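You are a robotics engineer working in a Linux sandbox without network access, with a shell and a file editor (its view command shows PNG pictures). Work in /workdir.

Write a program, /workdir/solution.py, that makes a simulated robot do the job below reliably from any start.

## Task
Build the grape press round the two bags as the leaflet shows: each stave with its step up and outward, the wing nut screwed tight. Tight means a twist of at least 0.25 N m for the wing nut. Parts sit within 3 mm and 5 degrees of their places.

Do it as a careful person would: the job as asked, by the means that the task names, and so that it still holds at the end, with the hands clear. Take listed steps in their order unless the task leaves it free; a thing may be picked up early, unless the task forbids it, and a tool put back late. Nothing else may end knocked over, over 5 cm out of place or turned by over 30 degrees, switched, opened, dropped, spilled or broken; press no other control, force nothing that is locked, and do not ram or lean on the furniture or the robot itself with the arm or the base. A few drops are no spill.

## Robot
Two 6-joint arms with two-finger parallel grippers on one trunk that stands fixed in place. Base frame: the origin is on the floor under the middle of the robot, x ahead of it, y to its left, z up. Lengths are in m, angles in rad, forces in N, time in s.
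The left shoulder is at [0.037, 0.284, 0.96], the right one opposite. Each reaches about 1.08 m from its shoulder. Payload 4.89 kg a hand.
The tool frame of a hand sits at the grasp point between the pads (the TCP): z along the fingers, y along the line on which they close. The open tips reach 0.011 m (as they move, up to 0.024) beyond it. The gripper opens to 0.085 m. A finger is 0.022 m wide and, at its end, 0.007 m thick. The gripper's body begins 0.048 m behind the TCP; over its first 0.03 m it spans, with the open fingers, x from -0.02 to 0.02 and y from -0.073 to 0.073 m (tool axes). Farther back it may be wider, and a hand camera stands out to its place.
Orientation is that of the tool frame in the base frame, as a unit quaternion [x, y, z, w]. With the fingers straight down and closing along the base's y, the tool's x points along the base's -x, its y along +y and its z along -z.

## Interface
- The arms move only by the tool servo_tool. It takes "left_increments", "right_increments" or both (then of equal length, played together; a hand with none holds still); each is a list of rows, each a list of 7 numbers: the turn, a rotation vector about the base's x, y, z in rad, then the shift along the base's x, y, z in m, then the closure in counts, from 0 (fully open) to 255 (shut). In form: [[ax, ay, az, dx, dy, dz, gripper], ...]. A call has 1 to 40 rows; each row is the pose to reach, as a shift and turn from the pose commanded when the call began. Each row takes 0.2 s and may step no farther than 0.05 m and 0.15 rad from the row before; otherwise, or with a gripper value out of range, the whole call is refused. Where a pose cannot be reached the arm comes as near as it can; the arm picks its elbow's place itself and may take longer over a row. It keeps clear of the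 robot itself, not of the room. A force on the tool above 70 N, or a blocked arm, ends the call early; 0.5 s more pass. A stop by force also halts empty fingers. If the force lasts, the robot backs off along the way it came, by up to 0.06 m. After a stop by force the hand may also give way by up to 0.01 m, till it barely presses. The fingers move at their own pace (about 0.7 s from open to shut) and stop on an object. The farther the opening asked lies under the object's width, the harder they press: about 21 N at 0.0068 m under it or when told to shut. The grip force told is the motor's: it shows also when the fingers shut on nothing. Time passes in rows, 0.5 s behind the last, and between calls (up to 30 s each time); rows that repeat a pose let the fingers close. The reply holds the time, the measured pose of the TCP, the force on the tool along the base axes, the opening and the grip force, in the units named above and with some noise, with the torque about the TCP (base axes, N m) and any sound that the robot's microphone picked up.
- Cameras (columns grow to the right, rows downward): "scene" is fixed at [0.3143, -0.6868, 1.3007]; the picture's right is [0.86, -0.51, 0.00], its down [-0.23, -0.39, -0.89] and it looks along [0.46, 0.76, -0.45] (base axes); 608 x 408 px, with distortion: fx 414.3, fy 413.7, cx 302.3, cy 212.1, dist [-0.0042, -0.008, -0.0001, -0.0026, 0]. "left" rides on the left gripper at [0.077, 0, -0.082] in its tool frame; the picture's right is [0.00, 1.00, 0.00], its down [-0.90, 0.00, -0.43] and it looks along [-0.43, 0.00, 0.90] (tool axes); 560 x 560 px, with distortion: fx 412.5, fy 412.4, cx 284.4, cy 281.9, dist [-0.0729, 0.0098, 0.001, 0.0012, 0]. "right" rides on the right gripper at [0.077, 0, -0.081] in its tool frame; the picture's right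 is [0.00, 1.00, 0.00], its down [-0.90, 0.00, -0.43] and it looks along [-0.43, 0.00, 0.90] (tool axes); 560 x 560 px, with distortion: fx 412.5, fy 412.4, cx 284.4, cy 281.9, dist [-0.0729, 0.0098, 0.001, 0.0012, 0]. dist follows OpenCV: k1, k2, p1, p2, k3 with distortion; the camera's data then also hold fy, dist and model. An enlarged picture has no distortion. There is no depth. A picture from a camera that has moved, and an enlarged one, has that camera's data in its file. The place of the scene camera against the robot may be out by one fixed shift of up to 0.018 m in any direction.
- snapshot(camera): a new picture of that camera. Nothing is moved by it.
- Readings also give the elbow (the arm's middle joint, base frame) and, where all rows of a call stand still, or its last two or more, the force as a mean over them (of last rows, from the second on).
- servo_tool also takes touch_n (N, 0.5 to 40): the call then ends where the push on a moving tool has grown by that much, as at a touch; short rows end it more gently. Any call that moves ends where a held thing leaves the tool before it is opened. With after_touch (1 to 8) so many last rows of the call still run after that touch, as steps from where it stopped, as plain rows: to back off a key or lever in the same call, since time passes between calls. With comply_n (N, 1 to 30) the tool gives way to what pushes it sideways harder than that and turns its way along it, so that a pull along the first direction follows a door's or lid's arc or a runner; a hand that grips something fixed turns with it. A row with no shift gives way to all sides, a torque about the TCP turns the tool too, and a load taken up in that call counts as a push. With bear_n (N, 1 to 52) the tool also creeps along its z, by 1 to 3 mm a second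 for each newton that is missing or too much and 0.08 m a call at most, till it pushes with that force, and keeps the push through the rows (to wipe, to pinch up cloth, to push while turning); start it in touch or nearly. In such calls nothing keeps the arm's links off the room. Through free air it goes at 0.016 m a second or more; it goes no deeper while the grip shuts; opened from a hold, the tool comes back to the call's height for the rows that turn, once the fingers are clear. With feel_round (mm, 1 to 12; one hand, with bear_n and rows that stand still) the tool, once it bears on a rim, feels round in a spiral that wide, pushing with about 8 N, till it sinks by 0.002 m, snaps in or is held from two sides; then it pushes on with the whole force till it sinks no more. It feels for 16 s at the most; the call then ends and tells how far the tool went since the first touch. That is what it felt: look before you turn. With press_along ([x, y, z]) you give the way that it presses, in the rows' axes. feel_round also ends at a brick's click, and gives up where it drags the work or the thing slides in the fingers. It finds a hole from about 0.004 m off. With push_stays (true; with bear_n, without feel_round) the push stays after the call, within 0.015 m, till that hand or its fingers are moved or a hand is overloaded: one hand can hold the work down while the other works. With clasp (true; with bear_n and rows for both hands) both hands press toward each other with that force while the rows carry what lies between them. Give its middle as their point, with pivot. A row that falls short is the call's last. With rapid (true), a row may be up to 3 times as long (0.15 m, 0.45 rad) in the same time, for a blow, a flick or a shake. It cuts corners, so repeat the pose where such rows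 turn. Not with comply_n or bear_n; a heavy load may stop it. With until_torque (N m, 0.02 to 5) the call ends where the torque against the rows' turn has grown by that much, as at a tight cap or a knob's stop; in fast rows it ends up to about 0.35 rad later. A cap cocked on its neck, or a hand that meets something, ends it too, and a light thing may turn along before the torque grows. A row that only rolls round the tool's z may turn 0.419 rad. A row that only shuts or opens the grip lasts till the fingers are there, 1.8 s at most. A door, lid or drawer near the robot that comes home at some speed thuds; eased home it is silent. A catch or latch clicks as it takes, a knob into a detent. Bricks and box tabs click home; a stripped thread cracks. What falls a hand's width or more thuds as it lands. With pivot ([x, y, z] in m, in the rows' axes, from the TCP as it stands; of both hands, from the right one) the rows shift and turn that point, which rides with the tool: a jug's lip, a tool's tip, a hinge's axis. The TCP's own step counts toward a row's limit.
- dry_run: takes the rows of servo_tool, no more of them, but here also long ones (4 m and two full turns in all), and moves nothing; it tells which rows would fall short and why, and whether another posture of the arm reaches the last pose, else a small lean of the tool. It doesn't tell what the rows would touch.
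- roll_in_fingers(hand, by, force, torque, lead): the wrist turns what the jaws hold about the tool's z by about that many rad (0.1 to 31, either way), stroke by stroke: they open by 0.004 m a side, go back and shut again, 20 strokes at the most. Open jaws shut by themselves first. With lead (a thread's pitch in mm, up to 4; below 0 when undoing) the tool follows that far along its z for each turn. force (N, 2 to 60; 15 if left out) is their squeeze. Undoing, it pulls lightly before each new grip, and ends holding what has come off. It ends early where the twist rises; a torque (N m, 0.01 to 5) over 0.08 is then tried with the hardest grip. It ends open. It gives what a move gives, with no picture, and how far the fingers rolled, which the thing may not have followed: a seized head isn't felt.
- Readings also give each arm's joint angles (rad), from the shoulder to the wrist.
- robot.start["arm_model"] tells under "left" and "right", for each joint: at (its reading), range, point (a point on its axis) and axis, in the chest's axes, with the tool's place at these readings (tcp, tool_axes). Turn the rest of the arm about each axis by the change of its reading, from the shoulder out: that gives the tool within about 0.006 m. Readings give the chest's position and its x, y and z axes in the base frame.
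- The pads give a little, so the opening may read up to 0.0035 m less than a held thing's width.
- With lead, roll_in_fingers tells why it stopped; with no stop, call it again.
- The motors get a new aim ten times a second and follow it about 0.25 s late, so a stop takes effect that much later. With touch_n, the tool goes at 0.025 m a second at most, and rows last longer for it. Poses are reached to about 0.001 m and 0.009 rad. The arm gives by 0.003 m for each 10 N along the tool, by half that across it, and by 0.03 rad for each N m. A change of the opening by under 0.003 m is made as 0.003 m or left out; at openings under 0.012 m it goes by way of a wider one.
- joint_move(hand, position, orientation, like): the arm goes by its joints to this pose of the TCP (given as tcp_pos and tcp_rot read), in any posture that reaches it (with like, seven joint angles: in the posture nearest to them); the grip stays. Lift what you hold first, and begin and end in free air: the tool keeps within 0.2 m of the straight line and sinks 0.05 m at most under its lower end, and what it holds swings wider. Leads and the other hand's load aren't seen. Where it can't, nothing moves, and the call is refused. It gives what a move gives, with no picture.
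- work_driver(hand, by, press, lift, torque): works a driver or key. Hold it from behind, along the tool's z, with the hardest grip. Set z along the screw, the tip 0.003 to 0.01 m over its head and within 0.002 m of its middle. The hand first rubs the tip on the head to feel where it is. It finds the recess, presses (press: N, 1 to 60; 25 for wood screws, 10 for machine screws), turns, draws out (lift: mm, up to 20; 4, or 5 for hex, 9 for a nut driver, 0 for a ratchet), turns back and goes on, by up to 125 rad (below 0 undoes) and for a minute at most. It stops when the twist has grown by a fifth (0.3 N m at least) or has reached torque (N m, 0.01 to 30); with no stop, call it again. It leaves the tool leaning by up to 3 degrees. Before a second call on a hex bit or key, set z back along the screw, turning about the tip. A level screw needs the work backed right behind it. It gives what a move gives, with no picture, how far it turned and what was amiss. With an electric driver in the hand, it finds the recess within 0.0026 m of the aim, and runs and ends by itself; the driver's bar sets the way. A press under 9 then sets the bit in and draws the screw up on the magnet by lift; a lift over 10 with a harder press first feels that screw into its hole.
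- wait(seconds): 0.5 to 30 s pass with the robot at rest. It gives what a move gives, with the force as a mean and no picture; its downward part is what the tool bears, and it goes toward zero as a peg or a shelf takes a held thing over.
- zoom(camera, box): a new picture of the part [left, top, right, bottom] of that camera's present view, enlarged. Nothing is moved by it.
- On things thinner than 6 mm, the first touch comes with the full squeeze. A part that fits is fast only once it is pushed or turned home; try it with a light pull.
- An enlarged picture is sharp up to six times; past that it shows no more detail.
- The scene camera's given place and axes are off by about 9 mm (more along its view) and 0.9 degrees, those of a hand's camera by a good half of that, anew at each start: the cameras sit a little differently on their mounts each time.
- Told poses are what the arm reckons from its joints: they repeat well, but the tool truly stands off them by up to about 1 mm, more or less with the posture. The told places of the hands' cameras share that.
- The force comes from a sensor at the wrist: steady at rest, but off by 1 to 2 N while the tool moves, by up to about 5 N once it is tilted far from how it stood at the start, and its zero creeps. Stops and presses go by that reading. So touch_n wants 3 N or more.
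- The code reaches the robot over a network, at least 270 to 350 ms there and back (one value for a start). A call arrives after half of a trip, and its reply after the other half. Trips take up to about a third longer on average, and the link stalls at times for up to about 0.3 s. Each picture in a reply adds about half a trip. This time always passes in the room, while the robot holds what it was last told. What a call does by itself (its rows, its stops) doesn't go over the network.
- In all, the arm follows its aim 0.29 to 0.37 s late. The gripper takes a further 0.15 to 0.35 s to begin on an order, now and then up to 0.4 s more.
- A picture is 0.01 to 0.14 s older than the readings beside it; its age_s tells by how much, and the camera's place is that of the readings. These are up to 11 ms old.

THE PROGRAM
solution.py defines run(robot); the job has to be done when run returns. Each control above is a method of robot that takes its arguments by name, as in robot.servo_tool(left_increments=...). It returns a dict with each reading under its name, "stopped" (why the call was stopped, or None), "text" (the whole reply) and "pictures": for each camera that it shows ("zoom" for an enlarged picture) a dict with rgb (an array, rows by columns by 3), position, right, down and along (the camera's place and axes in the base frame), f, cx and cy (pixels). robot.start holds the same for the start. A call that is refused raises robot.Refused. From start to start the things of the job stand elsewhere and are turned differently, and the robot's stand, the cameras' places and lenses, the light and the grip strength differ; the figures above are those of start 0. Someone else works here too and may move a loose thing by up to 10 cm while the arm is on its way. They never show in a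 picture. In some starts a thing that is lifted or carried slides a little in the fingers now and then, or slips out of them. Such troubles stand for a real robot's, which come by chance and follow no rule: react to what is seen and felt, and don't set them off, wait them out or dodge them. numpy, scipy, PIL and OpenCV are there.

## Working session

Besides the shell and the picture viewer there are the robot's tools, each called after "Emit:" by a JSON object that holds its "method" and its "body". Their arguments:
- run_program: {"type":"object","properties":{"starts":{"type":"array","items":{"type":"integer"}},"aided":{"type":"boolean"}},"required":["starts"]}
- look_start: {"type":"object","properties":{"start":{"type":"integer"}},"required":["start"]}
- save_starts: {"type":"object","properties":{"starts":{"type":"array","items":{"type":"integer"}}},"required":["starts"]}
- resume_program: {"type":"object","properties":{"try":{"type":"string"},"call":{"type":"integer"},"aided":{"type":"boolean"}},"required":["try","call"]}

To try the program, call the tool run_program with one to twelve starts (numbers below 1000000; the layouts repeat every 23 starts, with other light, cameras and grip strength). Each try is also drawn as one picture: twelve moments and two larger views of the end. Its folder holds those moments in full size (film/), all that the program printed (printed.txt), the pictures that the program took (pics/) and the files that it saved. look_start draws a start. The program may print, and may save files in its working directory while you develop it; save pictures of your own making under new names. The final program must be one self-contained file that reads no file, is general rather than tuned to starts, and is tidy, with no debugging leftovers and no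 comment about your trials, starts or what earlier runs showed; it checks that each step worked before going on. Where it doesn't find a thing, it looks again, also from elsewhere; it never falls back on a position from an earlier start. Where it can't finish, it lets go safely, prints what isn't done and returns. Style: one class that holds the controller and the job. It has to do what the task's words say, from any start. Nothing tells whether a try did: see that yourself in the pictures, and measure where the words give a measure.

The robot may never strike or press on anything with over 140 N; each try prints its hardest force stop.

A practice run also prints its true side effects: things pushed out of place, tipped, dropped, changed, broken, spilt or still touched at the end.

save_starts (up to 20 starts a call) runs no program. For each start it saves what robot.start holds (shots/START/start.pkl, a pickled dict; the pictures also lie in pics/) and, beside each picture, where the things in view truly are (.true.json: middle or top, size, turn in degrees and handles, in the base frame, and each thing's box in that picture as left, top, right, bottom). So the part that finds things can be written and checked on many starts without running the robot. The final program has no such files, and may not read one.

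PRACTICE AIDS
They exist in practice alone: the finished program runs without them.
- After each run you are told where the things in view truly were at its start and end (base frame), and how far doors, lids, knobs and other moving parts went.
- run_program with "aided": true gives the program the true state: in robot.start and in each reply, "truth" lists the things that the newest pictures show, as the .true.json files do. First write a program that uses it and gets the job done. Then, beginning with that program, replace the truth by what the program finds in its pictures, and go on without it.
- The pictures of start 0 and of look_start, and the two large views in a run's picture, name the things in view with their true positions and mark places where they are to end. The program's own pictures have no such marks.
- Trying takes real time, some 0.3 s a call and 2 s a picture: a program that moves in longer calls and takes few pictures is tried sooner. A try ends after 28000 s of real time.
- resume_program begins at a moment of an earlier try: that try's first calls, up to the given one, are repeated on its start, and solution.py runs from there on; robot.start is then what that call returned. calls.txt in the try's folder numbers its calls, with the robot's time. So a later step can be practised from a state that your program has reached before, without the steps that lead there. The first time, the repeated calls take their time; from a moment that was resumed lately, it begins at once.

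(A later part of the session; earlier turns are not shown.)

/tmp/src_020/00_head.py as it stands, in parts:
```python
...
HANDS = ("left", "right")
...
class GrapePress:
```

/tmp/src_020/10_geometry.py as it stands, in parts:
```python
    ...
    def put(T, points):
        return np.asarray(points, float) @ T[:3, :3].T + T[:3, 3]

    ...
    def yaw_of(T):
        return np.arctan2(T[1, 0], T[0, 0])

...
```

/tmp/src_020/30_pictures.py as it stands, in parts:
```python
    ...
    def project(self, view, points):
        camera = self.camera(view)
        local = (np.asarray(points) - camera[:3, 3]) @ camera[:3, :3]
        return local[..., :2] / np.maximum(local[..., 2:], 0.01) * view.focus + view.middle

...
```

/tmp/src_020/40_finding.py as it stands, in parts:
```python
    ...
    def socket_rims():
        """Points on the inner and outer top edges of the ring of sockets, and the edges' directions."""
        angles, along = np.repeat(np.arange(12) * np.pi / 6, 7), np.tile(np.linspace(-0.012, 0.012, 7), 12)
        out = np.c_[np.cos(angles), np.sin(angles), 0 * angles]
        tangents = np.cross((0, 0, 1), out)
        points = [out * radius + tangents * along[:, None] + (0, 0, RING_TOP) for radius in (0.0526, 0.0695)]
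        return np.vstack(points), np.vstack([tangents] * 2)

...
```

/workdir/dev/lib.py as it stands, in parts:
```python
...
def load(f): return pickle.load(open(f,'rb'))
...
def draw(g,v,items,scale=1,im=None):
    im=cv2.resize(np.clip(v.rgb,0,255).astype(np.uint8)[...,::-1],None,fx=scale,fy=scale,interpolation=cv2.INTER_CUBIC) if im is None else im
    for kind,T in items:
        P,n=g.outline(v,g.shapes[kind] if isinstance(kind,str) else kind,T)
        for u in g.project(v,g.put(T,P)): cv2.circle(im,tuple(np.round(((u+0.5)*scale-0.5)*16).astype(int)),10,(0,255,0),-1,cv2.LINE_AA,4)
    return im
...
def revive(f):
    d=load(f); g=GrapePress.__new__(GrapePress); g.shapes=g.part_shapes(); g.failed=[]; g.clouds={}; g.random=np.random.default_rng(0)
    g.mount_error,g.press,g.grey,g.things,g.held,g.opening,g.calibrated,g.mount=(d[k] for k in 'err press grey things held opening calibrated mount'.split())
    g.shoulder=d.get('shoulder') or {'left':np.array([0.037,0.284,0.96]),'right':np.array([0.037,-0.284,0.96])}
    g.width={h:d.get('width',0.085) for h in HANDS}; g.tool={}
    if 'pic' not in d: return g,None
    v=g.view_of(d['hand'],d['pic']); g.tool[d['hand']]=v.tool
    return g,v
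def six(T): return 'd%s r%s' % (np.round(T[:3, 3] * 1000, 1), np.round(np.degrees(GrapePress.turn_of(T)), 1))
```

```bash
cd /workdir/runs/020_start98; awk '/^TAKE #95/,/^TAKE #168/' log.txt | cut -c1-200 | head -30;  awk '/^TAKE #107/,/^TAKE #168/' log.txt | cut -c1-200 | head -50; grep -n "^TAKE" log.txt | head -14
```

```text
TAKE #95 stave [ 832. -367.] right cost 2.2 bite [-2.  0. 94.] lean 4 slant 0 to d[61.  0. 34.] r[0. 0. 0.]
  #96 232.8s r {'rapid': True} z169.3 miss [-1.1  0.9  0.1] [-0.1 -0.1  0.4] F [-0.2  0.5  0.2] T [-11.  -4.  -1.] w26.0 
  #98 236.8s r {'touch_n': 6} z116.7 miss [ 0.4 -0.2  0. ] [-0.1  0.  -0.3] F [-0.2  0.5  0.3] T [-9. -3.  1.] w26.0 
  #99 238.3s r  z116.8  F [-0.2  0.4  0.2] T [-8. -2.  2.] w6.0 
  #100 240.7s r  z171.9 miss [-0.4  0.2  0.1] [ 0. -0.  0.] F [ 0.   0.4 -0.9] T [-6. -1. -1.] w6.0 
  took True moved d[-0.  -0.3 -0. ] r[0.  0.  0.6] support 0.53
  #101 243.8s r {'rapid': True} z305.3 miss [ 0.3  0.7 -0.3] [ 0.3  0.3 -0.1] F [ 0.   0.  -0.7] T [0. 0. 0.] w6.0 
  held v102 d[-0.3  0.1  0.6] r[-0.1 -0.3 -0.1] origin [-0.7  0.2  0.7] support 0.97
  #103 251.1s r {'touch_n': 6} z170.3 miss [-0.4 -0.4  0.4] [-0.2 -0.3  0.1] F [ 0.2  0.3 -0.6] T [-6.  2.  1.] w6.0 
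  press v104 d[0.1 0.2 0. ] r[0. 0. 0.]
  #105 254.7s r {'touch_n': 8} z144.8 miss [-1.   0.4  1.4] [-0.1 -0.3  0.1] F [0.  0.  2.6] T [-6.  7.  2.] w6.0 
  #106 257.4s r  z188.2 miss [ 0.3  0.1 -1.6] [ 0.1 -0.1 -0. ] F [-0.4  0.1 -0.7] T [-2. -4.  1.] w12.8 
  seated 0.95 d[ 0.1 -0.6 -0.1] r[ 0.2  0.2 -0. ] True
TAKE #107 stave [766. 123.] left cost 2.3 bite [-2. -0. 94.] lean 7 slant 0 to d[52.8 30.5 34. ] r[ 0.  0. 30.]
  #108 262.3s r {'rapid': True} z360.4 miss [-0.6  0.3  0.4] [ 0.2 -0.1 -0.2] F [-0.4  0.8 -0.5] T [-12.  -5.   0.] w12.8 
  #109 265.8s l {'rapid': True} z166.7 miss [-0.3  0.5 -0.5] [-0.2 -0.1  0.2] F [ 0.2  0.4 -0.2] T [-4.  1.  0.] w26.4 
  #111 269.7s l {'touch_n': 6} z117.2 miss [ 0.5 -0.2  0.1] [-0.2 -0.1  0.1] F [0.5 0.2 0.1] T [-3.  6.  0.] w26.4 
  #112 271.4s l  z117.3  F [0.5 0.3 0.1] T [1. 8. 1.] w6.0 
  #113 274.2s l  z171.6 miss [ 0.  -0.2 -0.7] [-0.1 -0.  -0. ] F [ 0.3  0.3 -0.5] T [-5.  2. -1.] w6.0 
  took True moved d[-0.3  0.4  0. ] r[-0.   0.   0.1] support 0.58
  #114 277.2s l {'rapid': True} z305.9 miss [-0.1 -0.4 -0.1] [-0.  -0.2 -0.1] F [ 0.7 -0.2 -1.2] T [ 1. 11. -1.] w6.0 
  held v115 d[-0.8 -0.5  1.7] r[-0.5 -0.7 -1.7] origin [-1.8  0.   1.8] support 0.94
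  #116 284.7s l {'touch_n': 6} z171.1 miss [-0.4  1.  -0.3] [0.3 0.2 0. ] F [ 0.3  0.  -0.2] T [1. 3. 1.] w6.0 
  press v117 d[-0.  -0.2  0. ] r[-0.  0. -0.]
  #118 287.9s l {'touch_n': 8} z161.8 miss [-0.2  0.2 16.9] [ 0.1 -0.2  0.3] F [ 0.4 -0.1 -2.4] T [ 6. -3.  7.] w6.0 stopped in row 9 (left hand): the force on the tool changed by as much as was asked
  #119 289.5s l {'touch_n': 25} z172.3 miss [-0.1  0.1  0.9] [-0.   0.5 -0.4] F [ 0.2  0.3 -0.7] T [-5.  2.  0.] w6.0 
  #120 292.9s l  z307.6 miss [-0.5  0.2  0.1] [-0.2 -0.4  0. ] F [ 0.4  0.  -1.1] T [-2.  4. -1.] w6.0 
  held v121 d[-0.1  0.2  0.8] r[ 0.   0.1 -0.8] origin [0.  0.  0.8] support 0.92
  #122 300.5s l {'touch_n': 6} z171.2 miss [-0.5  0.6 -1. ] [0.2 0.1 0.2] F [ 0.4 -0.3 -0.2] T [5. 6. 2.] w6.0 
  press v123 d[-0.   0.1  0. ] r[-0.  0. -0.]
TAKE #107 stave [766. 123.] left cost 2.3 bite [-2. -0. 94.] lean 7 slant 0 to d[52.8 30.5 34. ] r[ 0.  0. 30.]
  #108 262.3s r {'rapid': True} z360.4 miss [-0.6  0.3  0.4] [ 0.2 -0.1 -0.2] F [-0.4  0.8 -0.5] T [-12.  -5.   0.] w12.8 
  #109 265.8s l {'rapid': True} z166.7 miss [-0.3  0.5 -0.5] [-0.2 -0.1  0.2] F [ 0.2  0.4 -0.2] T [-4.  1.  0.] w26.4 
  #111 269.7s l {'touch_n': 6} z117.2 miss [ 0.5 -0.2  0.1] [-0.2 -0.1  0.1] F [0.5 0.2 0.1] T [-3.  6.  0.] w26.4 
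  #112 271.4s l  z117.3  F [0.5 0.3 0.1] T [1. 8. 1.] w6.0 
  #113 274.2s l  z171.6 miss [ 0.  -0.2 -0.7] [-0.1 -0.  -0. ] F [ 0.3  0.3 -0.5] T [-5.  2. -1.] w6.0 
  took True moved d[-0.3  0.4  0. ] r[-0.   0.   0.1] support 0.58
  #114 277.2s l {'rapid': True} z305.9 miss [-0.1 -0.4 -0.1] [-0.  -0.2 -0.1] F [ 0.7 -0.2 -1.2] T [ 1. 11. -1.] w6.0 
  held v115 d[-0.8 -0.5  1.7] r[-0.5 -0.7 -1.7] origin [-1.8  0.   1.8] support 0.94
  #116 284.7s l {'touch_n': 6} z171.1 miss [-0.4  1.  -0.3] [0.3 0.2 0. ] F [ 0.3  0.  -0.2] T [1. 3. 1.] w6.0 
  press v117 d[-0.  -0.2  0. ] r[-0.  0. -0.]
  #118 287.9s l {'touch_n': 8} z161.8 miss [-0.2  0.2 16.9] [ 0.1 -0.2  0.3] F [ 0.4 -0.1 -2.4] T [ 6. -3.  7.] w6.0 stopped in row 9 (left hand): the force on the tool changed by as much as was asked
  #119 289.5s l {'touch_n': 25} z172.3 miss [-0.1  0.1  0.9] [-0.   0.5 -0.4] F [ 0.2  0.3 -0.7] T [-5.  2.  0.] w6.0 
  #120 292.9s l  z307.6 miss [-0.5  0.2  0.1] [-0.2 -0.4  0. ] F [ 0.4  0.  -1.1] T [-2.  4. -1.] w6.0 
  held v121 d[-0.1  0.2  0.8] r[ 0.   0.1 -0.8] origin [0.  0.  0.8] support 0.92
  #122 300.5s l {'touch_n': 6} z171.2 miss [-0.5  0.6 -1. ] [0.2 0.1 0.2] F [ 0.4 -0.3 -0.2] T [5. 6. 2.] w6.0 
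  press v123 d[-0.   0.1  0. ] r[-0.  0. -0.]
  #124 303.4s l {'touch_n': 8} z162.9 miss [ 0.2 -0.1 17.2] [ 0.2 -0.1  0.3] F [-0.1 -0.1  0.5] T [-2. -3.  2.] w6.0 stopped in row 8 (left hand): the force on the tool changed by as much as was asked
  #125 304.9s l {'touch_n': 25} z171.8 miss [-0.3  0.4 -0.4] [-0.3  0.1 -0.3] F [ 0.2 -0.4 -0.5] T [5. 1. 0.] w6.0 
  #126 308.4s l  z308.5 miss [0.3 0.2 0.2] [-0.   0.1 -0.2] F [ 0.4 -0.3 -0.9] T [ 4.  5. -1.] w6.0 
  held v127 d[-0.2  0.1  0.2] r[ 0.1 -0.1 -0.2] origin [-0.3 -0.   0.3] support 0.94
  #128 315.8s l {'touch_n': 6} z173.1 miss [-0.4  0.6  0.7] [ 0.2 -0.3 -0. ] F [ 0.3 -0.3 -0.1] T [4. 4. 1.] w6.0 
  press v129 d[ 0.3 -0.1 -0. ] r[-0.  0. -0.]
  #130 319.2s l {'touch_n': 8} z163.0 miss [ 0.8  0.6 17.1] [-0.3  0.   0.4] F [ 0.7 -0.1  0.5] T [0. 3. 3.] w6.0 stopped in row 9 (left hand): the force on the tool changed by as much as was asked; t
  #131 320.7s l {'touch_n': 25} z172.2 miss [-0.6  0.  -0.2] [ 0.4 -0.1 -0.1] F [ 0.5 -0.2 -0.6] T [2. 5. 0.] w6.0 
  #132 324.1s l  z308.5 miss [ 1.1  0.3 -0. ] [0.  0.2 0. ] F [ 0.1 -0.1 -0.9] T [ 1. -1.  0.] w6.0 
  held v133 d[-0.2  0.   0.1] r[0.1 0.  0.1] origin [-0.2 -0.2  0.1] support 0.97
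  #134 331.6s l {'touch_n': 6} z172.2 miss [-1.   0.8 -0.3] [-0.   0.  -0.1] F [0.4 0.1 0. ] T [-1.  5.  2.] w6.0 
  press v135 d[0.3 0.2 0. ] r[-0.  0. -0.]
  #136 334.9s l {'touch_n': 8} z165.0 miss [-1.5 -0.5 19. ] [-0.   0.  -0.1] F [0.4 0.2 0.6] T [-2.  5.  0.] w6.0 stopped in row 9 (left hand): the force on the tool changed by as much as was asked; t
  #137 336.3s l {'touch_n': 25} z172.2 miss [ 0.3 -0.4 -0.3] [-0.   0.  -0.1] F [ 0.4  0.4 -0.9] T [-5.  3.  0.] w6.0 
  #138 339.6s l  z308.3 miss [-0.7  0.3 -0.3] [ 0.  -0.1  0.1] F [ 0.2  0.  -1.1] T [-1.  1.  0.] w6.0 
  held v139 d[-0.2  0.1  0.3] r[ 0.1  0.1 -0.4] origin [-0.  -0.1  0.3] support 0.91
  #140 347.3s l {'touch_n': 6} z173.5 miss [-0.4  0.7  0.7] [ 0.3  0.1 -0.3] F [ 0.4 -0.1  0. ] T [1. 5. 2.] w6.0 
  press v141 d[0.3 0.1 0. ] r[-0.  0. -0.]
  #142 350.4s l {'touch_n': 8} z164.5 miss [-0.6  1.4 18.2] [-0.1 -0.2  0.2] F [ 0.5  0.  -0.6] T [0. 5. 0.] w6.0 stopped in row 9 (left hand): the force on the tool changed by as much as was asked; t
  #143 351.8s l {'touch_n': 25} z172.5 miss [-0.7 -0.6 -0.3] [ 0.3  0.1 -0.3] F [ 0.5 -0.1 -0.7] T [ 1.  5. -1.] w6.0 
  #144 355.1s l  z309.6 miss [-0.3  0.7  0.7] [-0.   0.2  0.3] F [ 0.2 -0.2 -0.5] T [ 3.  2. -1.] w6.0 
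  held v145 d[-0.   0.1 -0.1] r[ 0.   1.1 -0.1] origin [ 1.7 -0.  -0.4] support 0.96
  #146 362.6s l {'touch_n': 6} z172.5 miss [-0.5  0.3 -0.1] [-0.  -0.2 -0. ] F [ 0.3 -0.1 -0.5] T [1. 2. 1.] w6.0 
  press v147 d[-0.1  0.1  0. ] r[-0.  0. -0.]
  #148 365.9s l {'touch_n': 8} z162.7 miss [ 0.5 -1.  16.6] [ 0.2 -0.1 -0.1] F [ 0.3 -0.1  0.8] T [ 3. -2.  2.] w6.0 stopped in row 9 (left hand): the force on the tool changed by as much as was asked
  #149 367.5s l {'touch_n': 25} z172.4 miss [ 0.2 -0.3 -0.2] [ 0.2 -0.  -0.1] F [ 0.7 -0.4 -1. ] T [5. 7. 1.] w6.0 
  #150 370.9s l  z308.8 miss [-0.6  0.5 -0. ] [-0.3  0.1  0.5] F [ 0.7 -0.3 -1.1] T [ 4.  8. -1.] w6.0 
  held v151 d[ 0.  -0.  -0.3] r[-0.1  0.1  0.2] origin [ 0.2  0.2 -0.3] support 0.93
  #152 378.3s l {'touch_n': 6} z172.1 miss [-0.7  0.3 -0.2] [ 0.2  0.2 -0.2] F [ 0.2  0.  -0.2] T [1. 3. 0.] w6.0 
  press v153 d[ 0.3 -0.   0. ] r[-0.  0.  0.]
  #154 381.4s l {'touch_n': 8} z163.9 miss [ 1.7  1.5 18.1] [ 0.1  0.2 -0.2] F [ 0.  -0.1 -0.1] T [2. 1. 2.] w6.0 stopped in row 9 (left hand): the force on the tool changed by as much as was asked; t
  #155 382.7s l {'touch_n': 25} z172.7 miss [0.1 0.1 0.4] [ 0.2 -0.5  0.2] F [ 0.3  0.2 -0.7] T [-4.  5. -1.] w6.0 
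  #156 386.1s l  z308.5 miss [-0.1 -0.4 -0. ] [ 0.1  0.  -0.2] F [ 0.6 -0.2 -1.3] T [2. 6. 0.] w6.0 
16:TAKE #22 bag [627. -98.] right cost 6.7 bite [ 29. -24.  40.] lean 10 slant -0 to d[ 0.6  0.  34. ] r[0. 0. 0.]
30:TAKE #35 bag [ 961. -111.] left cost 12.6 bite [ 29. -24.  48.] lean 34 slant -0 to d[-0.6  0.  34. ] r[  0.   0. 180.]
40:TAKE #45 bag [1011.  -46.] left cost 16.2 bite [ 29. -24.  48.] lean 46 slant -0 to d[-0.6  0.  34. ] r[  0.   0. 180.]
54:TAKE #58 stave [ 795. -265.] right cost 1.5 bite [-2.  0. 94.] lean 4 slant 0 to d[  0. -61.  34.] r[  0.   0. -90.]
68:TAKE #71 stave [ 807. -299.] right cost 1.8 bite [-2. -0. 94.] lean 4 slant 0 to d[ 30.5 -52.8  34. ] r[  0.   0. -60.]
81:TAKE #83 stave [ 820. -333.] right cost 1.6 bite [-2.  0. 94.] lean 4 slant 0 to d[ 52.8 -30.5  34. ] r[  0.   0. -30.]
94:TAKE #95 stave [ 832. -367.] right cost 2.2 bite [-2.  0. 94.] lean 4 slant 0 to d[61.  0. 34.] r[0. 0. 0.]
107:TAKE #107 stave [766. 123.] left cost 2.3 bite [-2. -0. 94.] lean 7 slant 0 to d[52.8 30.5 34. ] r[ 0.  0. 30.]
168:TAKE #168 stave [673.  40.] left cost 2.2 bite [-2.  0. 94.] lean 7 slant 0 to d[52.8 30.5 34. ] r[ 0.  0. 30.]
228:TAKE #228 stave [673.  40.] left cost 2.2 bite [-2.  0. 94.] lean 7 slant 0 to d[52.8 30.5 34. ] r[ 0.  0. 30.]
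288:TAKE #288 stave [673.  40.] left cost 2.2 bite [-2.  0. 94.] lean 7 slant 0 to d[52.8 30.5 34. ] r[ 0.  0. 30.]
348:TAKE #348 stave [673.  40.] left cost 2.2 bite [-2.  0. 94.] lean 7 slant 0 to d[52.8 30.5 34. ] r[ 0.  0. 30.]
408:TAKE #408 stave [673.  40.] left cost 2.2 bite [-2.  0. 94.] lean 7 slant 0 to d[52.8 30.5 34. ] r[ 0.  0. 30.]
468:TAKE #468 stave [673.  40.] left cost 2.2 bite [-2.  0. 94.] lean 7 slant 0 to d[52.8 30.5 34. ] r[ 0.  0. 30.]
```

```bash
cd /workdir/dev; cat mo.py; cat show.py; cat lib.py | head -60; grep -n "held v\|seated" ../runs/020_start110/log.txt | head -40; awk '/^TAKE #73/,/^TAKE #125/' ../runs/020_start96/log.txt | cut -c1-170 | head -24
```

```text
# mo.py RUN_START:n ... : views from different runs side by side
from lib import *
ims=[]
for a in sys.argv[1:]:
    r,n=a.split(':'); g,v=revive('/workdir/runs/%s/v%03d.pkl'%(r.replace('_','_start'),int(n)))
    im=draw(g,v,[]); cv2.putText(im,a,(5,20),0,0.7,(255,255,255),2); ims.append(im)
while len(ims)%2 and len(ims)>3: ims.append(ims[0]*0)
k=len(ims) if len(ims)<=3 else len(ims)//2
cv2.imwrite('/workdir/dev/v.png',np.vstack([np.hstack(ims[i:i+k]) for i in range(0,len(ims),k)]))
# show.py RUN_START n [n...] : the program's views side by side, with what it believes outlined
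from lib import *
d='/workdir/runs/'+sys.argv[1].replace('_','_start'); ims=[]
for n in sys.argv[2:]:
    plain=n.endswith('p'); n=int(n.rstrip('p')); g,v=revive(d+'/v%03d.pkl'%n); held=g.held[v.hand]
    items=[(t.kind,t.pose) for t in g.things if not (held and t is held.part) and norm(t.pose[:2,3]-v.tool[:2,3])<0.3]
    if held: items.append((held.part.kind,v.tool@held.seat))
    im=draw(g,v,[] if plain else items); cv2.putText(im,str(n),(5,20),0,0.7,(255,255,255),2); ims.append(im)
while len(ims)%2 and len(ims)>3: ims.append(ims[0]*0)
k=len(ims) if len(ims)<=3 else len(ims)//2
cv2.imwrite('/workdir/dev/v.png',np.vstack([np.hstack(ims[i:i+k]) for i in range(0,len(ims),k)]))
import glob,pickle,numpy as np,cv2,sys,os
def source(): return ''.join(open(f).read() for f in sorted(glob.glob('/workdir/src/[0-9]*.py')))
ns={}; exec(compile(source(),'sol','exec'),ns); globals().update(ns)
np.set_printoptions(precision=4,suppress=True,linewidth=170)
def load(f): return pickle.load(open(f,'rb'))
def bare(start):
    g=GrapePress.__new__(GrapePress); g.shapes=g.part_shapes(); g.mount={}; g.mount_error={h:np.eye(4) for h in HANDS}; g.calibrated=set(); g.grey={}; g.width={h:0.085 for h in HANDS}
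    for h in HANDS:
        T=g.pose(start[h+'_tcp_pos'],turn=Rotation.from_quat(start[h+'_tcp_rot']).as_rotvec()); g.mount[h]=inv(T)@g.told_camera(start['pictures'][h])
        g.balance([g.view_of(h,start['pictures'][h])])
    return g
def draw(g,v,items,scale=1,im=None):
    im=cv2.resize(np.clip(v.rgb,0,255).astype(np.uint8)[...,::-1],None,fx=scale,fy=scale,interpolation=cv2.INTER_CUBIC) if im is None else im
    for kind,T in items:
        P,n=g.outline(v,g.shapes[kind] if isinstance(kind,str) else kind,T)
        for u in g.project(v,g.put(T,P)): cv2.circle(im,tuple(np.round(((u+0.5)*scale-0.5)*16).astype(int)),10,(0,255,0),-1,cv2.LINE_AA,4)
    return im
import json
def truth(s):
    th={}
    for c in ('scene','left','right'):
        for t in json.load(open(f'/workdir/shots/{s}/pics/000_{c}.true.json'))['things']: th[(t['name'],tuple(t['centre']))]=t
    out=[]
    for t in th.values():
        k=t['name'].split()[-1]; off={'bag':0.0295,'board':0.0312}.get(k,0)
        T=GrapePress.pose((*t['centre'][:2],t['foot_top_z'][0]),np.radians(t['yaw']+(-90 if k=='stave' else 90)))@GrapePress.pose((-off,0,0)); out.append((k,T))
    return out
class FakeRobot:
    def __init__(s,start): s.start=start
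def surveyed(s):
    d=(glob.glob(f'/workdir/runs/00[78]_start{s}'))[0]
    g=GrapePress(FakeRobot(load(f'/workdir/shots/{s}/start.pkl')))
    g.mount_error,g.press,g.grey=load(d+'/cal.pkl'); g.calibrated=set(HANDS)
    if s==14:
        for h in HANDS: g.press[h]=g.press[h]@g.pose(yaw=2*np.pi/3)
    return g,[g.view_of(x['hand'],x['pic']) for x in map(load,sorted(glob.glob(d+'/v*.pkl')))]
SURVEYED=[0,1,2,3,4,5,6,7,8,10,11,13,14,18,19]
def revive(f):
    d=load(f); g=GrapePress.__new__(GrapePress); g.shapes=g.part_shapes(); g.failed=[]; g.clouds={}; g.random=np.random.default_rng(0)
    g.mount_error,g.press,g.grey,g.things,g.held,g.opening,g.calibrated,g.mount=(d[k] for k in 'err press grey things held opening calibrated mount'.split())
    g.shoulder=d.get('shoulder') or {'left':np.array([0.037,0.284,0.96]),'right':np.array([0.037,-0.284,0.96])}
    g.width={h:d.get('width',0.085) for h in HANDS}; g.tool={}
    if 'pic' not in d: return g,None
    v=g.view_of(d['hand'],d['pic']); g.tool[d['hand']]=v.tool
    return g,v
def six(T): return 'd%s r%s' % (np.round(T[:3, 3] * 1000, 1), np.round(np.degrees(GrapePress.turn_of(T)), 1))
24:  held v30 d[0.1 0.6 0.6] r[0.1 0.3 0. ] origin [0.3 0.6 0.7] support 0.80
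29:  seated 0.90 d[ 0.6 -0.4  0.3] r[-0.1 -0.1 -0. ] True
38:  held v43 d[0.2 1.3 0.3] r[-0.2 -0.4  0.2] origin [-0.2  1.4  0. ] support 0.91
43:  seated 0.96 d[ 0.2 -1.1 -0.1] r[-0.7  0.5 -0. ] True
52:  held v56 d[-0.2  0.1  0.6] r[-0.  -0.2 -0.3] origin [-0.5  0.1  0.7] support 0.97
58:  held v62 d[-0.2  0.   0.2] r[ 0.   0.3 -0.2] origin [ 0.3 -0.   0.1] support 0.98
63:  seated 1.00 d[ 0.2 -0.5  0.1] r[ 0.3  0.4 -0.3] True
71:  held v74 d[-0.3  0.2  0.5] r[ 0.1 -0.3 -0.1] origin [-0.7  0.   0.5] support 0.98
76:  seated 0.99 d[-0.5 -0.8 -0.1] r[ 0.3 -0.5  0.1] True
84:  held v86 d[-0.7  0.1  1.1] r[-0.  -0.2 -0.2] origin [-1.   0.2  1.1] support 1.00
89:  seated 0.90 d[ 0.1 -0.5 -0.1] r[ 0.2 -0.1  0. ] True
98:  held v99 d[-0.2  1.   0.7] r[0.2 0.1 0.2] origin [-0.   0.6  0.7] support 0.69
103:  seated 0.96 d[-0.8  0.3 -0. ] r[-0.   0.  -0.7] True
111:  held v111 d[ 1.2  1.1 28.7] r[-0.3 -6.4  0.4] origin [-9.3  1.6 28.8] support 0.84
116:  seated 0.29 d[ 0.5 -0.6  0.1] r[ 0.2 -1.1 -3.8] False
117:NOTE not seated v116
123:  seated 0.25 d[ 0.3  1.1 -0.4] r[ 1.2 -1.   2.5] False
124:NOTE not seated v118
146:  held v152 d[-0.4  0.1  0.4] r[-0.3  0.2  0.1] origin [-0.1  0.7  0.3] support 1.00
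158:  held v164 d[ 3.3  1.1 25.5] r[-0.1 -7.1  0.4] origin [-8.4  1.3 25.7] support 0.80
163:  seated 0.51 d[-0.8 -1.1  0.2] r[ 0.  -0.4 -1.1] True
171:  held v176 d[ 0.6  0.9 -0. ] r[ 0.  -0.4  0.1] origin [-0.1  0.9  0. ] support 0.71
176:  seated 0.94 d[0.1 0.5 0.2] r[-0.2 -0.2  0.5] True
184:  held v188 d[ 0.7  0.8 -0.2] r[ 0.  -0.6  0. ] origin [-0.3  0.8 -0.2] support 0.91
189:  seated 0.98 d[0.4 0.5 0.1] r[-0.3 -0.   0.1] True
197:  held v200 d[0.  0.9 0.7] r[ 0.  -0.2  0.1] origin [-0.3  0.9  0.7] support 0.92
202:  seated 1.00 d[ 0.3  0.1 -0.1] r[-0.5  0.1  0.2] True
210:  held v212 d[ 2.4  1.1 27.3] r[-0.2 -6.7  0.3] origin [-8.6  1.5 27.4] support 0.74
215:  seated 0.53 d[-0.2 -1.6  0.3] r[ 0.1 -1.  -1.1] True
224:  held v225 d[-0.3  0.2  1. ] r[ 0.1 -0.1 -0.1] origin [-0.4 -0.1  1. ] support 0.95
229:  seated 0.89 d[ 0.4 -0.2 -0. ] r[ 0.2 -0.3  0. ] True
237:  held v237 d[-0.4  0.2  0.8] r[ 0.2 -0.  -0.2] origin [-0.5 -0.1  0.8] support 0.96
242:  seated 0.95 d[-0.3 -0.3 -0. ] r[ 0.4 -0.6 -0.1] True
250:  held v249 d[-0.4  0.3  1. ] r[ 0.2 -0.1 -0.1] origin [-0.5 -0.1  1. ] support 0.94
255:  seated 0.93 d[ 0.  -0.1 -0.2] r[ 0.2 -0.4  0.3] True
264:  held v262 d[ 2.1  0.6 -3.8] r[-0.1 -2.5  0.4] origin [ 1.7  1.2 -0.3] support 0.96
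269:  seated 0.85 d[ 0.9  1.3 -1.1] r[ 0.9 -0.2  0.8] True
278:  held v275 d[-0.8  0.2  1.2] r[ 0.   0.2 -0.2] origin [-0.7  0.1  1.1] support 0.88
283:  seated 0.91 d[ 0.  -0.5 -1.2] r[ 0.2  0.  -0.1] True
291:  held v287 d[-0.3  0.1 -0.5] r[-0.1  0.2  0.1] origin [-0.2  0.2 -0.5] support 0.93
TAKE #73 stave [ 715. -109.] left cost 2.5 bite [-2.  0. 94.] lean 0 slant 0 to d[ 52.8 -30.5  34. ] r[  0.   0. -30.]
  #74 181.7s r {'rapid': True} z359.8 miss [-0.2  0.3 -0.2] [ 0.2  0.2 -0.1] F [-0.3 -0.8 -0.9] T [12. -3.  1.] w12.9 
  #75 186.1s l {'rapid': True} z168.5 miss [0.  0.1 0. ] [0.1 0.1 0.1] F [-0.3 -0.2 -0.6] T [ 5. -4. -1.] w25.8 
  #77 190.1s l {'touch_n': 6} z115.0 miss [ 0.2  0.2 -0.9] [0.1 0.1 0.2] F [-0.1 -0.8  0.1] T [13. -1.  0.] w25.8 
  #78 191.6s l  z115.1  F [ 0.2 -0.4 -0.1] T [ 6.  1. -1.] w6.1 
  #79 195.1s l  z171.0 miss [ 0.2 -0.1  0.9] [ 0.1  0.4 -0.1] F [-0.2 -0.2 -0.3] T [ 4. -5. -2.] w6.1 
  took True moved d[ 1.8 -1.2 -0. ] r[ 0.   0.  -0.1] support 0.54
  #80 197.7s l {'rapid': True} z303.3 miss [ 0.2 -0.2 -0.7] [0.2 0.1 0.2] F [-0.1 -0.7 -0.7] T [13. -4.  0.] w6.1 
  held v81 d[ 3.2 -0.8 23.5] r[-0.1 -7.5 -0.4] origin [-9.2 -0.5 22.8] support 0.89
  #82 206.1s l {'touch_n': 6} z190.5 miss [0.5 0.2 0.1] [ 0.1 -0.3 -0.2] F [-0.2  0.   0. ] T [ 2. -5. -2.] w6.1 
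  press v83 d[ 0.2 -0.2  0. ] r[0. 0. 0.]
  #84 209.3s l {'touch_n': 8} z163.8 miss [ 0.7  0.3 -0.1] [-0.3  0.4 -0.1] F [-0.3 -0.3  0.3] T [ 5. -7. -2.] w6.1 
  #85 211.8s l  z209.1 miss [0.1 0.2 0.3] [ 0. -0. -0.] F [-0.9  0.  -0.6] T [  1. -11.  -3.] w12.9  heard: thud
  seated 0.04 d[-0.6  0.1 -0. ] r[ 0.   0.1 -0.2] False
NOTE not seated v86
  #87 216.7s l {'rapid': True} z214.8 miss [ 0.4  0.2 -0.2] [-0.2 -0.2 -0.1] F [ 0.2 -0.5 -0.4] T [8. 0. 0.] w85.3 
  #89 220.1s l {'rapid': True} z215.0 miss [-0.2  0.7 -0. ] [-0.2  0.3  0. ] F [-0.5 -0.2 -0.1] T [ 5. -8.  0.] w85.3 
  #91 223.1s l {'rapid': True} z215.4 miss [-0.2 -0.3  0.4] [ 0.1 -0.4  0.1] F [-0.7 -0.2  0.1] T [  4. -13.  -1.] w85.3 
  #93 226.1s l {'rapid': True} z215.1 miss [-0.4 -0.5  0.1] [ 0.1  0.1 -0.2] F [-0.2 -0.6  0.1] T [ 9. -5. -2.] w85.3 
  #95 229.6s l {'rapid': True} z217.9 miss [ 0.4  0.1 -0.9] [-0.2  0.1  0.3] F [-0.3 -0.2 -0.6] T [ 4. -7.  2.] w85.3 
  seated 0.18 d[-0.1 -1.8 -0. ] r[ 0.1  0.6 -4.4] False
NOTE not seated v88
  #97 234.1s l {'rapid': True} z359.6 miss [-0.1  0.3 -0.4] [ 0.  -0.1 -0.3] F [ 0.  -0.8 -0.6] T [12. -2. -2.] w85.3 
  #98 236.2s l {'rapid': True} z390.5 miss [0.4 0.4 0.5] [ 0.2 -0.   0.1] F [-0.7 -0.4 -0.2] T [  8. -12.   0.] w85.3 
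```

```bash
cd /workdir/dev; rm -f v.png; OMP_NUM_THREADS=1 python3 mo.py 020_110:111 020_110:176 020_96:81 020_98:115 020_98:117 020_110:169
```

```text
(no output)
```

View /workdir/dev/v.png

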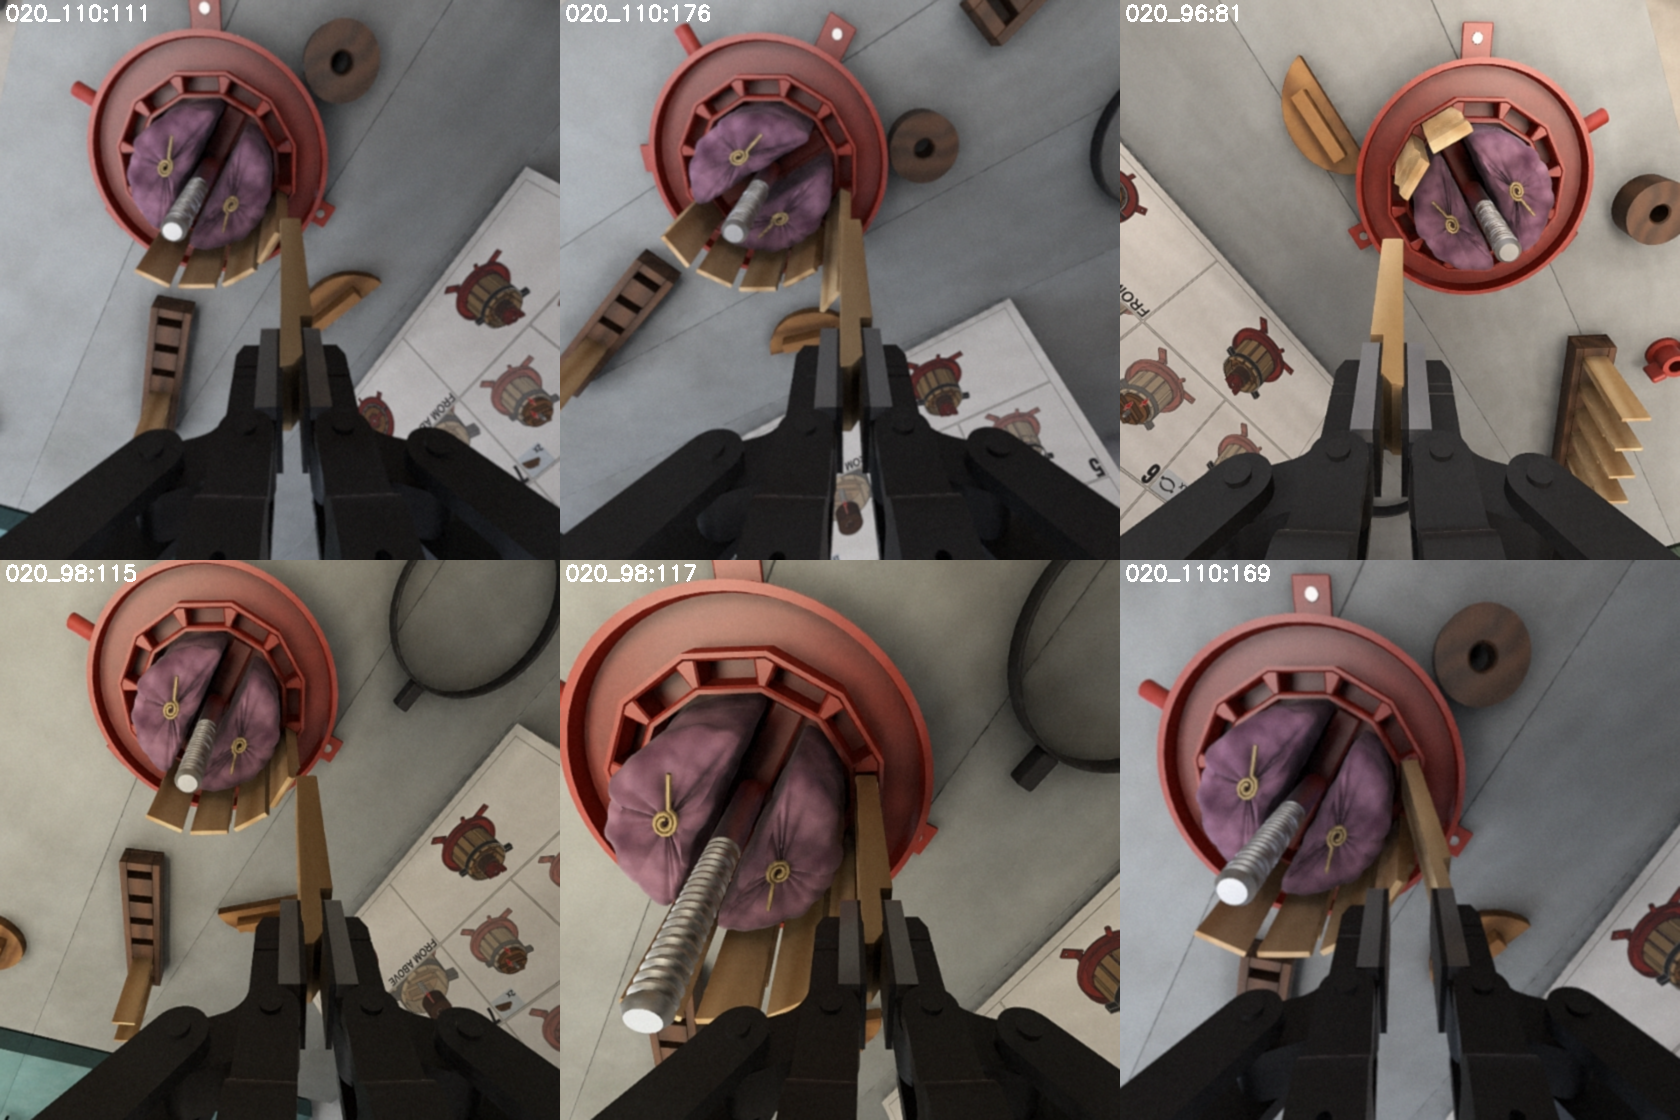

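```bash
cd /workdir/dev; cat > cal.py <<'E'
from lib import *
for d in sorted(glob.glob('/workdir/runs/0%s_start*'%sys.argv[1])):
    f=sorted(glob.glob(d+'/s0*.pkl'))[0]; s=load(f)
    print(d[-8:],' | '.join('%s %s yaw %.1f err %s'%(h[0],np.round(s['press'][h][:2,3]*1000,1),np.degrees(GrapePress.yaw_of(s['press'][h])),six(s['err'][h])) for h in HANDS))
E
python3 cal.py 20; python3 cal.py 19; grep "held v" ../runs/020_start98/log.txt | head -8; cat > zo.py <<'E'
# zo.py RUN_S:n:x:y ... enlarged crops with beliefs
from lib import *
ims=[]
for a in sys.argv[1:]:
    r,n,x,y=a.split(':'); x=int(x); y=int(y); g,v=revive('/workdir/runs/%s/v%03d.pkl'%(r.replace('_','_start'),int(n))); held=g.held[v.hand]
    items=[(held.part.kind,v.tool@held.seat)] if held else []
    im=draw(g,v,items,4); rims,_=g.socket_rims()
    for u in g.project(v,g.put(g.press[v.hand],rims)): cv2.circle(im,tuple(np.round(((u+0.5)*4-0.5)*16).astype(int)),20,(255,255,0),-1,cv2.LINE_AA,4)
    im=im[4*(y-100):4*(y+100),4*(x-70):4*(x+70)].copy(); cv2.putText(im,a,(5,20),0,0.7,(255,255,255),2); ims.append(im)
cv2.imwrite('/workdir/dev/v.png',np.hstack(ims))
E
rm -f v.png; python3 zo.py 020_98:117:300:250 020_98:141:300:250 020_98:104:280:250
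```

```text
start100 l [789.7  50.3] yaw -0.1 err d[-1.   2.3 -3.7] r[-0.1 -0.2 -0.2] | r [789.4  49.8] yaw 0.0 err d[-0.7  5.7 -1.9] r[-0.4 -0.   0. ]
start101 l [790.1  49.2] yaw -0.1 err d[  4.2  -3.1 -11.8] r[0.2 0.5 0.1] | r [789.8  50.7] yaw 0.1 err d[ 2.1  3.2 -0.6] r[ 0.2 -0.7  0.3]
start102 l [790.7 100.1] yaw -0.2 err d[-7.6 -6.   4.4] r[ 0.1 -0.4 -0. ] | r [790.3  99.5] yaw -0.0 err d[-3.8 -2.4 11.8] r[-0.4 -0.4 -0.1]
start103 l [790.3  49.5] yaw 0.0 err d[ 0.7 -4.9  8.8] r[-0.2 -0.5 -0.3] | r [790.8  49.2] yaw -0.0 err d[-0.4  3.1 -6.5] r[-0.3  0.1 -0.4]
start108 l [788.7   0.2] yaw -0.2 err d[-0.7  0.4 14.5] r[-0.2 -0.3  0.1] | r [789.8  -0.7] yaw 0.1 err d[ 2.7 -7.4 -6.3] r[ 0.2  0.4 -0.3]
start109 l [790.   48.6] yaw -0.1 err d[-0.3  5.3  9.5] r[0.  0.7 0.2] | r [790.5  49. ] yaw -0.1 err d[-6.8 -2.8  0.7] r[ 0.4  0.2 -0.3]
start110 l [790.9  51.1] yaw -0.1 err d[-1.6  1.4 -3.5] r[-0.   0.2  0.3] | r [789.7  50.7] yaw 0.0 err d[0.7 1.2 2.4] r[-0.1 -0.  -0.2]
start111 l [790.7  50.9] yaw 0.0 err d[-2.   2.   6.4] r[-0.2 -0.2  0.1] | r [790.7  50.4] yaw 0.3 err d[-1.4 -5.2 -0.9] r[ 0.   0.6 -0. ]
_start96 l [790.   99.6] yaw -0.2 err d[ 1.4 -2.4 -0.1] r[ 0.1  0.7 -0.2] | r [790.4 100.8] yaw 0.0 err d[4.2 1.4 7.8] r[-0.3  0.6 -0.3]
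_start97 l [790.2 148.9] yaw -0.2 err d[ 0.8  0.8 -3. ] r[-0.   0.6  0.2] | r [790.6 148.8] yaw 0.0 err d[2.1 0.8 1.7] r[ 0.2  0.6 -0.5]
_start98 l [789.6 -50.9] yaw -0.1 err d[-7.4 -3.1 -3. ] r[-0.5 -0.2 -0. ] | r [789.9 -50.1] yaw 0.1 err d[ 1.3  0.2 -1.5] r[0.4 0.  0.6]
_start99 l [792.4  49.2] yaw 0.0 err d[-4.8  2.3  1.8] r[ 0.2 -0.1 -0.1] | r [789.9  50. ] yaw -0.1 err d[0.1 0.9 5.9] r[ 0.5  0.2 -0. ]
_start69 l [790.1 150.4] yaw -0.0 err d[ 2.4  2.1 -3.9] r[ 0.1  0.2 -0. ] | r [789.7 150. ] yaw -0.2 err d[ 1.6 -0.7  0.6] r[-0.8  0.1 -0. ]
_start70 l [790.   50.2] yaw -0.2 err d[-5.2 -2.7  1.8] r[ 0.2  0.3 -0.1] | r [790.   49.5] yaw -0.2 err d[ 1.  -4.7 -0.8] r[0.  0.  0.4]
_start71 l [790.  49.] yaw -0.1 err d[-0.5  2.5 -6.4] r[-0.2  0.2 -0.2] | r [790.3  50. ] yaw -0.0 err d[ 2.4 -3.5 -3.4] r[ 0.2  0.4 -0.5]
_start72 l [790.  149.6] yaw 0.0 err d[ 0.5 -2.6 -3.7] r[-0.3  0.3  0.1] | r [790.3 150.4] yaw -0.0 err d[5.1 3.4 7.7] r[0.2 0.  0.2]
_start81 l [790.   50.3] yaw 0.1 err d[2.8 4.3 1.3] r[-0.  -0.   0.1] | r [788.6  51.1] yaw 0.0 err d[-1.9  2.2 -7.7] r[-0.3 -0.   0.4]
_start82 l [790.   50.1] yaw -0.1 err d[-0.8  3.8  4.8] r[ 0.1 -0.1  0.1] | r [789.9  49.2] yaw -0.0 err d[-5.4  2.2  1.7] r[-0.3  0.   0.7]
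_start83 l [789.5 150. ] yaw -0.1 err d[ 0.7  1.6 -6. ] r[0.4 0.1 0.1] | r [789.6 150.4] yaw 0.1 err d[-0.5 -7.2 -2.3] r[-0.4 -0.2 -0.2]
_start84 l [789.5 149.9] yaw -0.0 err d[-1.6 -3.2 -2. ] r[-0.8  0.3 -0.4] | r [789.4 149.3] yaw 0.1 err d[ 2.  -6.8 -3.9] r[-0.   0.1  0.3]
_start85 l [790.4  -0.8] yaw -0.1 err d[ 2.  -1.6 -0.2] r[-0.2  0.2  0.1] | r [789.7  -0.2] yaw -0.1 err d[ 1.8 -2.2 -1.9] r[-0.1 -0.2 -0.4]
_start86 l [790.   50.4] yaw -0.1 err d[2.  0.3 4.3] r[ 0.4  0.1 -0.2] | r [789.6  49.1] yaw -0.1 err d[  7.1  -0.6 -12.8] r[-0.2 -0.7  0. ]
_start87 l [790.1  49.2] yaw -0.1 err d[-2.  -1.3 -1.6] r[ 0.3  0.4 -0.1] | r [790.2  50.8] yaw 0.2 err d[  3.1   2.2 -17.4] r[ 0.1  0.6 -0.4]
_start88 l [790.4  49.7] yaw -0.2 err d[ -1.6   2.  -12.3] r[ 0.2 -0.   0. ] | r [790.   50.6] yaw -0.0 err d[-4.9 -4.  -4.5] r[-0.2  0.1  0.1]
  held v30 d[ 0.4 -0.1  0.7] r[ 0.1  0.6 -0.3] origin [ 0.7 -0.3  0.5] support 0.84
  held v53 d[ 0.1 -0.7 -0.4] r[ 0.1 -0.2 -0.1] origin [-0.2 -0.8 -0.5] support 0.91
  held v66 d[0.  0.1 0.6] r[ 0.  -0.2 -0.2] origin [-0.3  0.1  0.6] support 0.98
  held v78 d[0.3 0.2 0.5] r[ 0.2 -0.3 -0.1] origin [-0.2 -0.2  0.5] support 0.98
  held v90 d[-0.1  0.1  0.7] r[-0.  -0.2 -0.1] origin [-0.5  0.1  0.8] support 0.98
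  held v102 d[-0.3  0.1  0.6] r[-0.1 -0.3 -0.1] origin [-0.7  0.2  0.7] support 0.97
  held v115 d[-0.8 -0.5  1.7] r[-0.5 -0.7 -1.7] origin [-1.8  0.   1.8] support 0.94
  held v121 d[-0.1  0.2  0.8] r[ 0.   0.1 -0.8] origin [0.  0.  0.8] support 0.92
```

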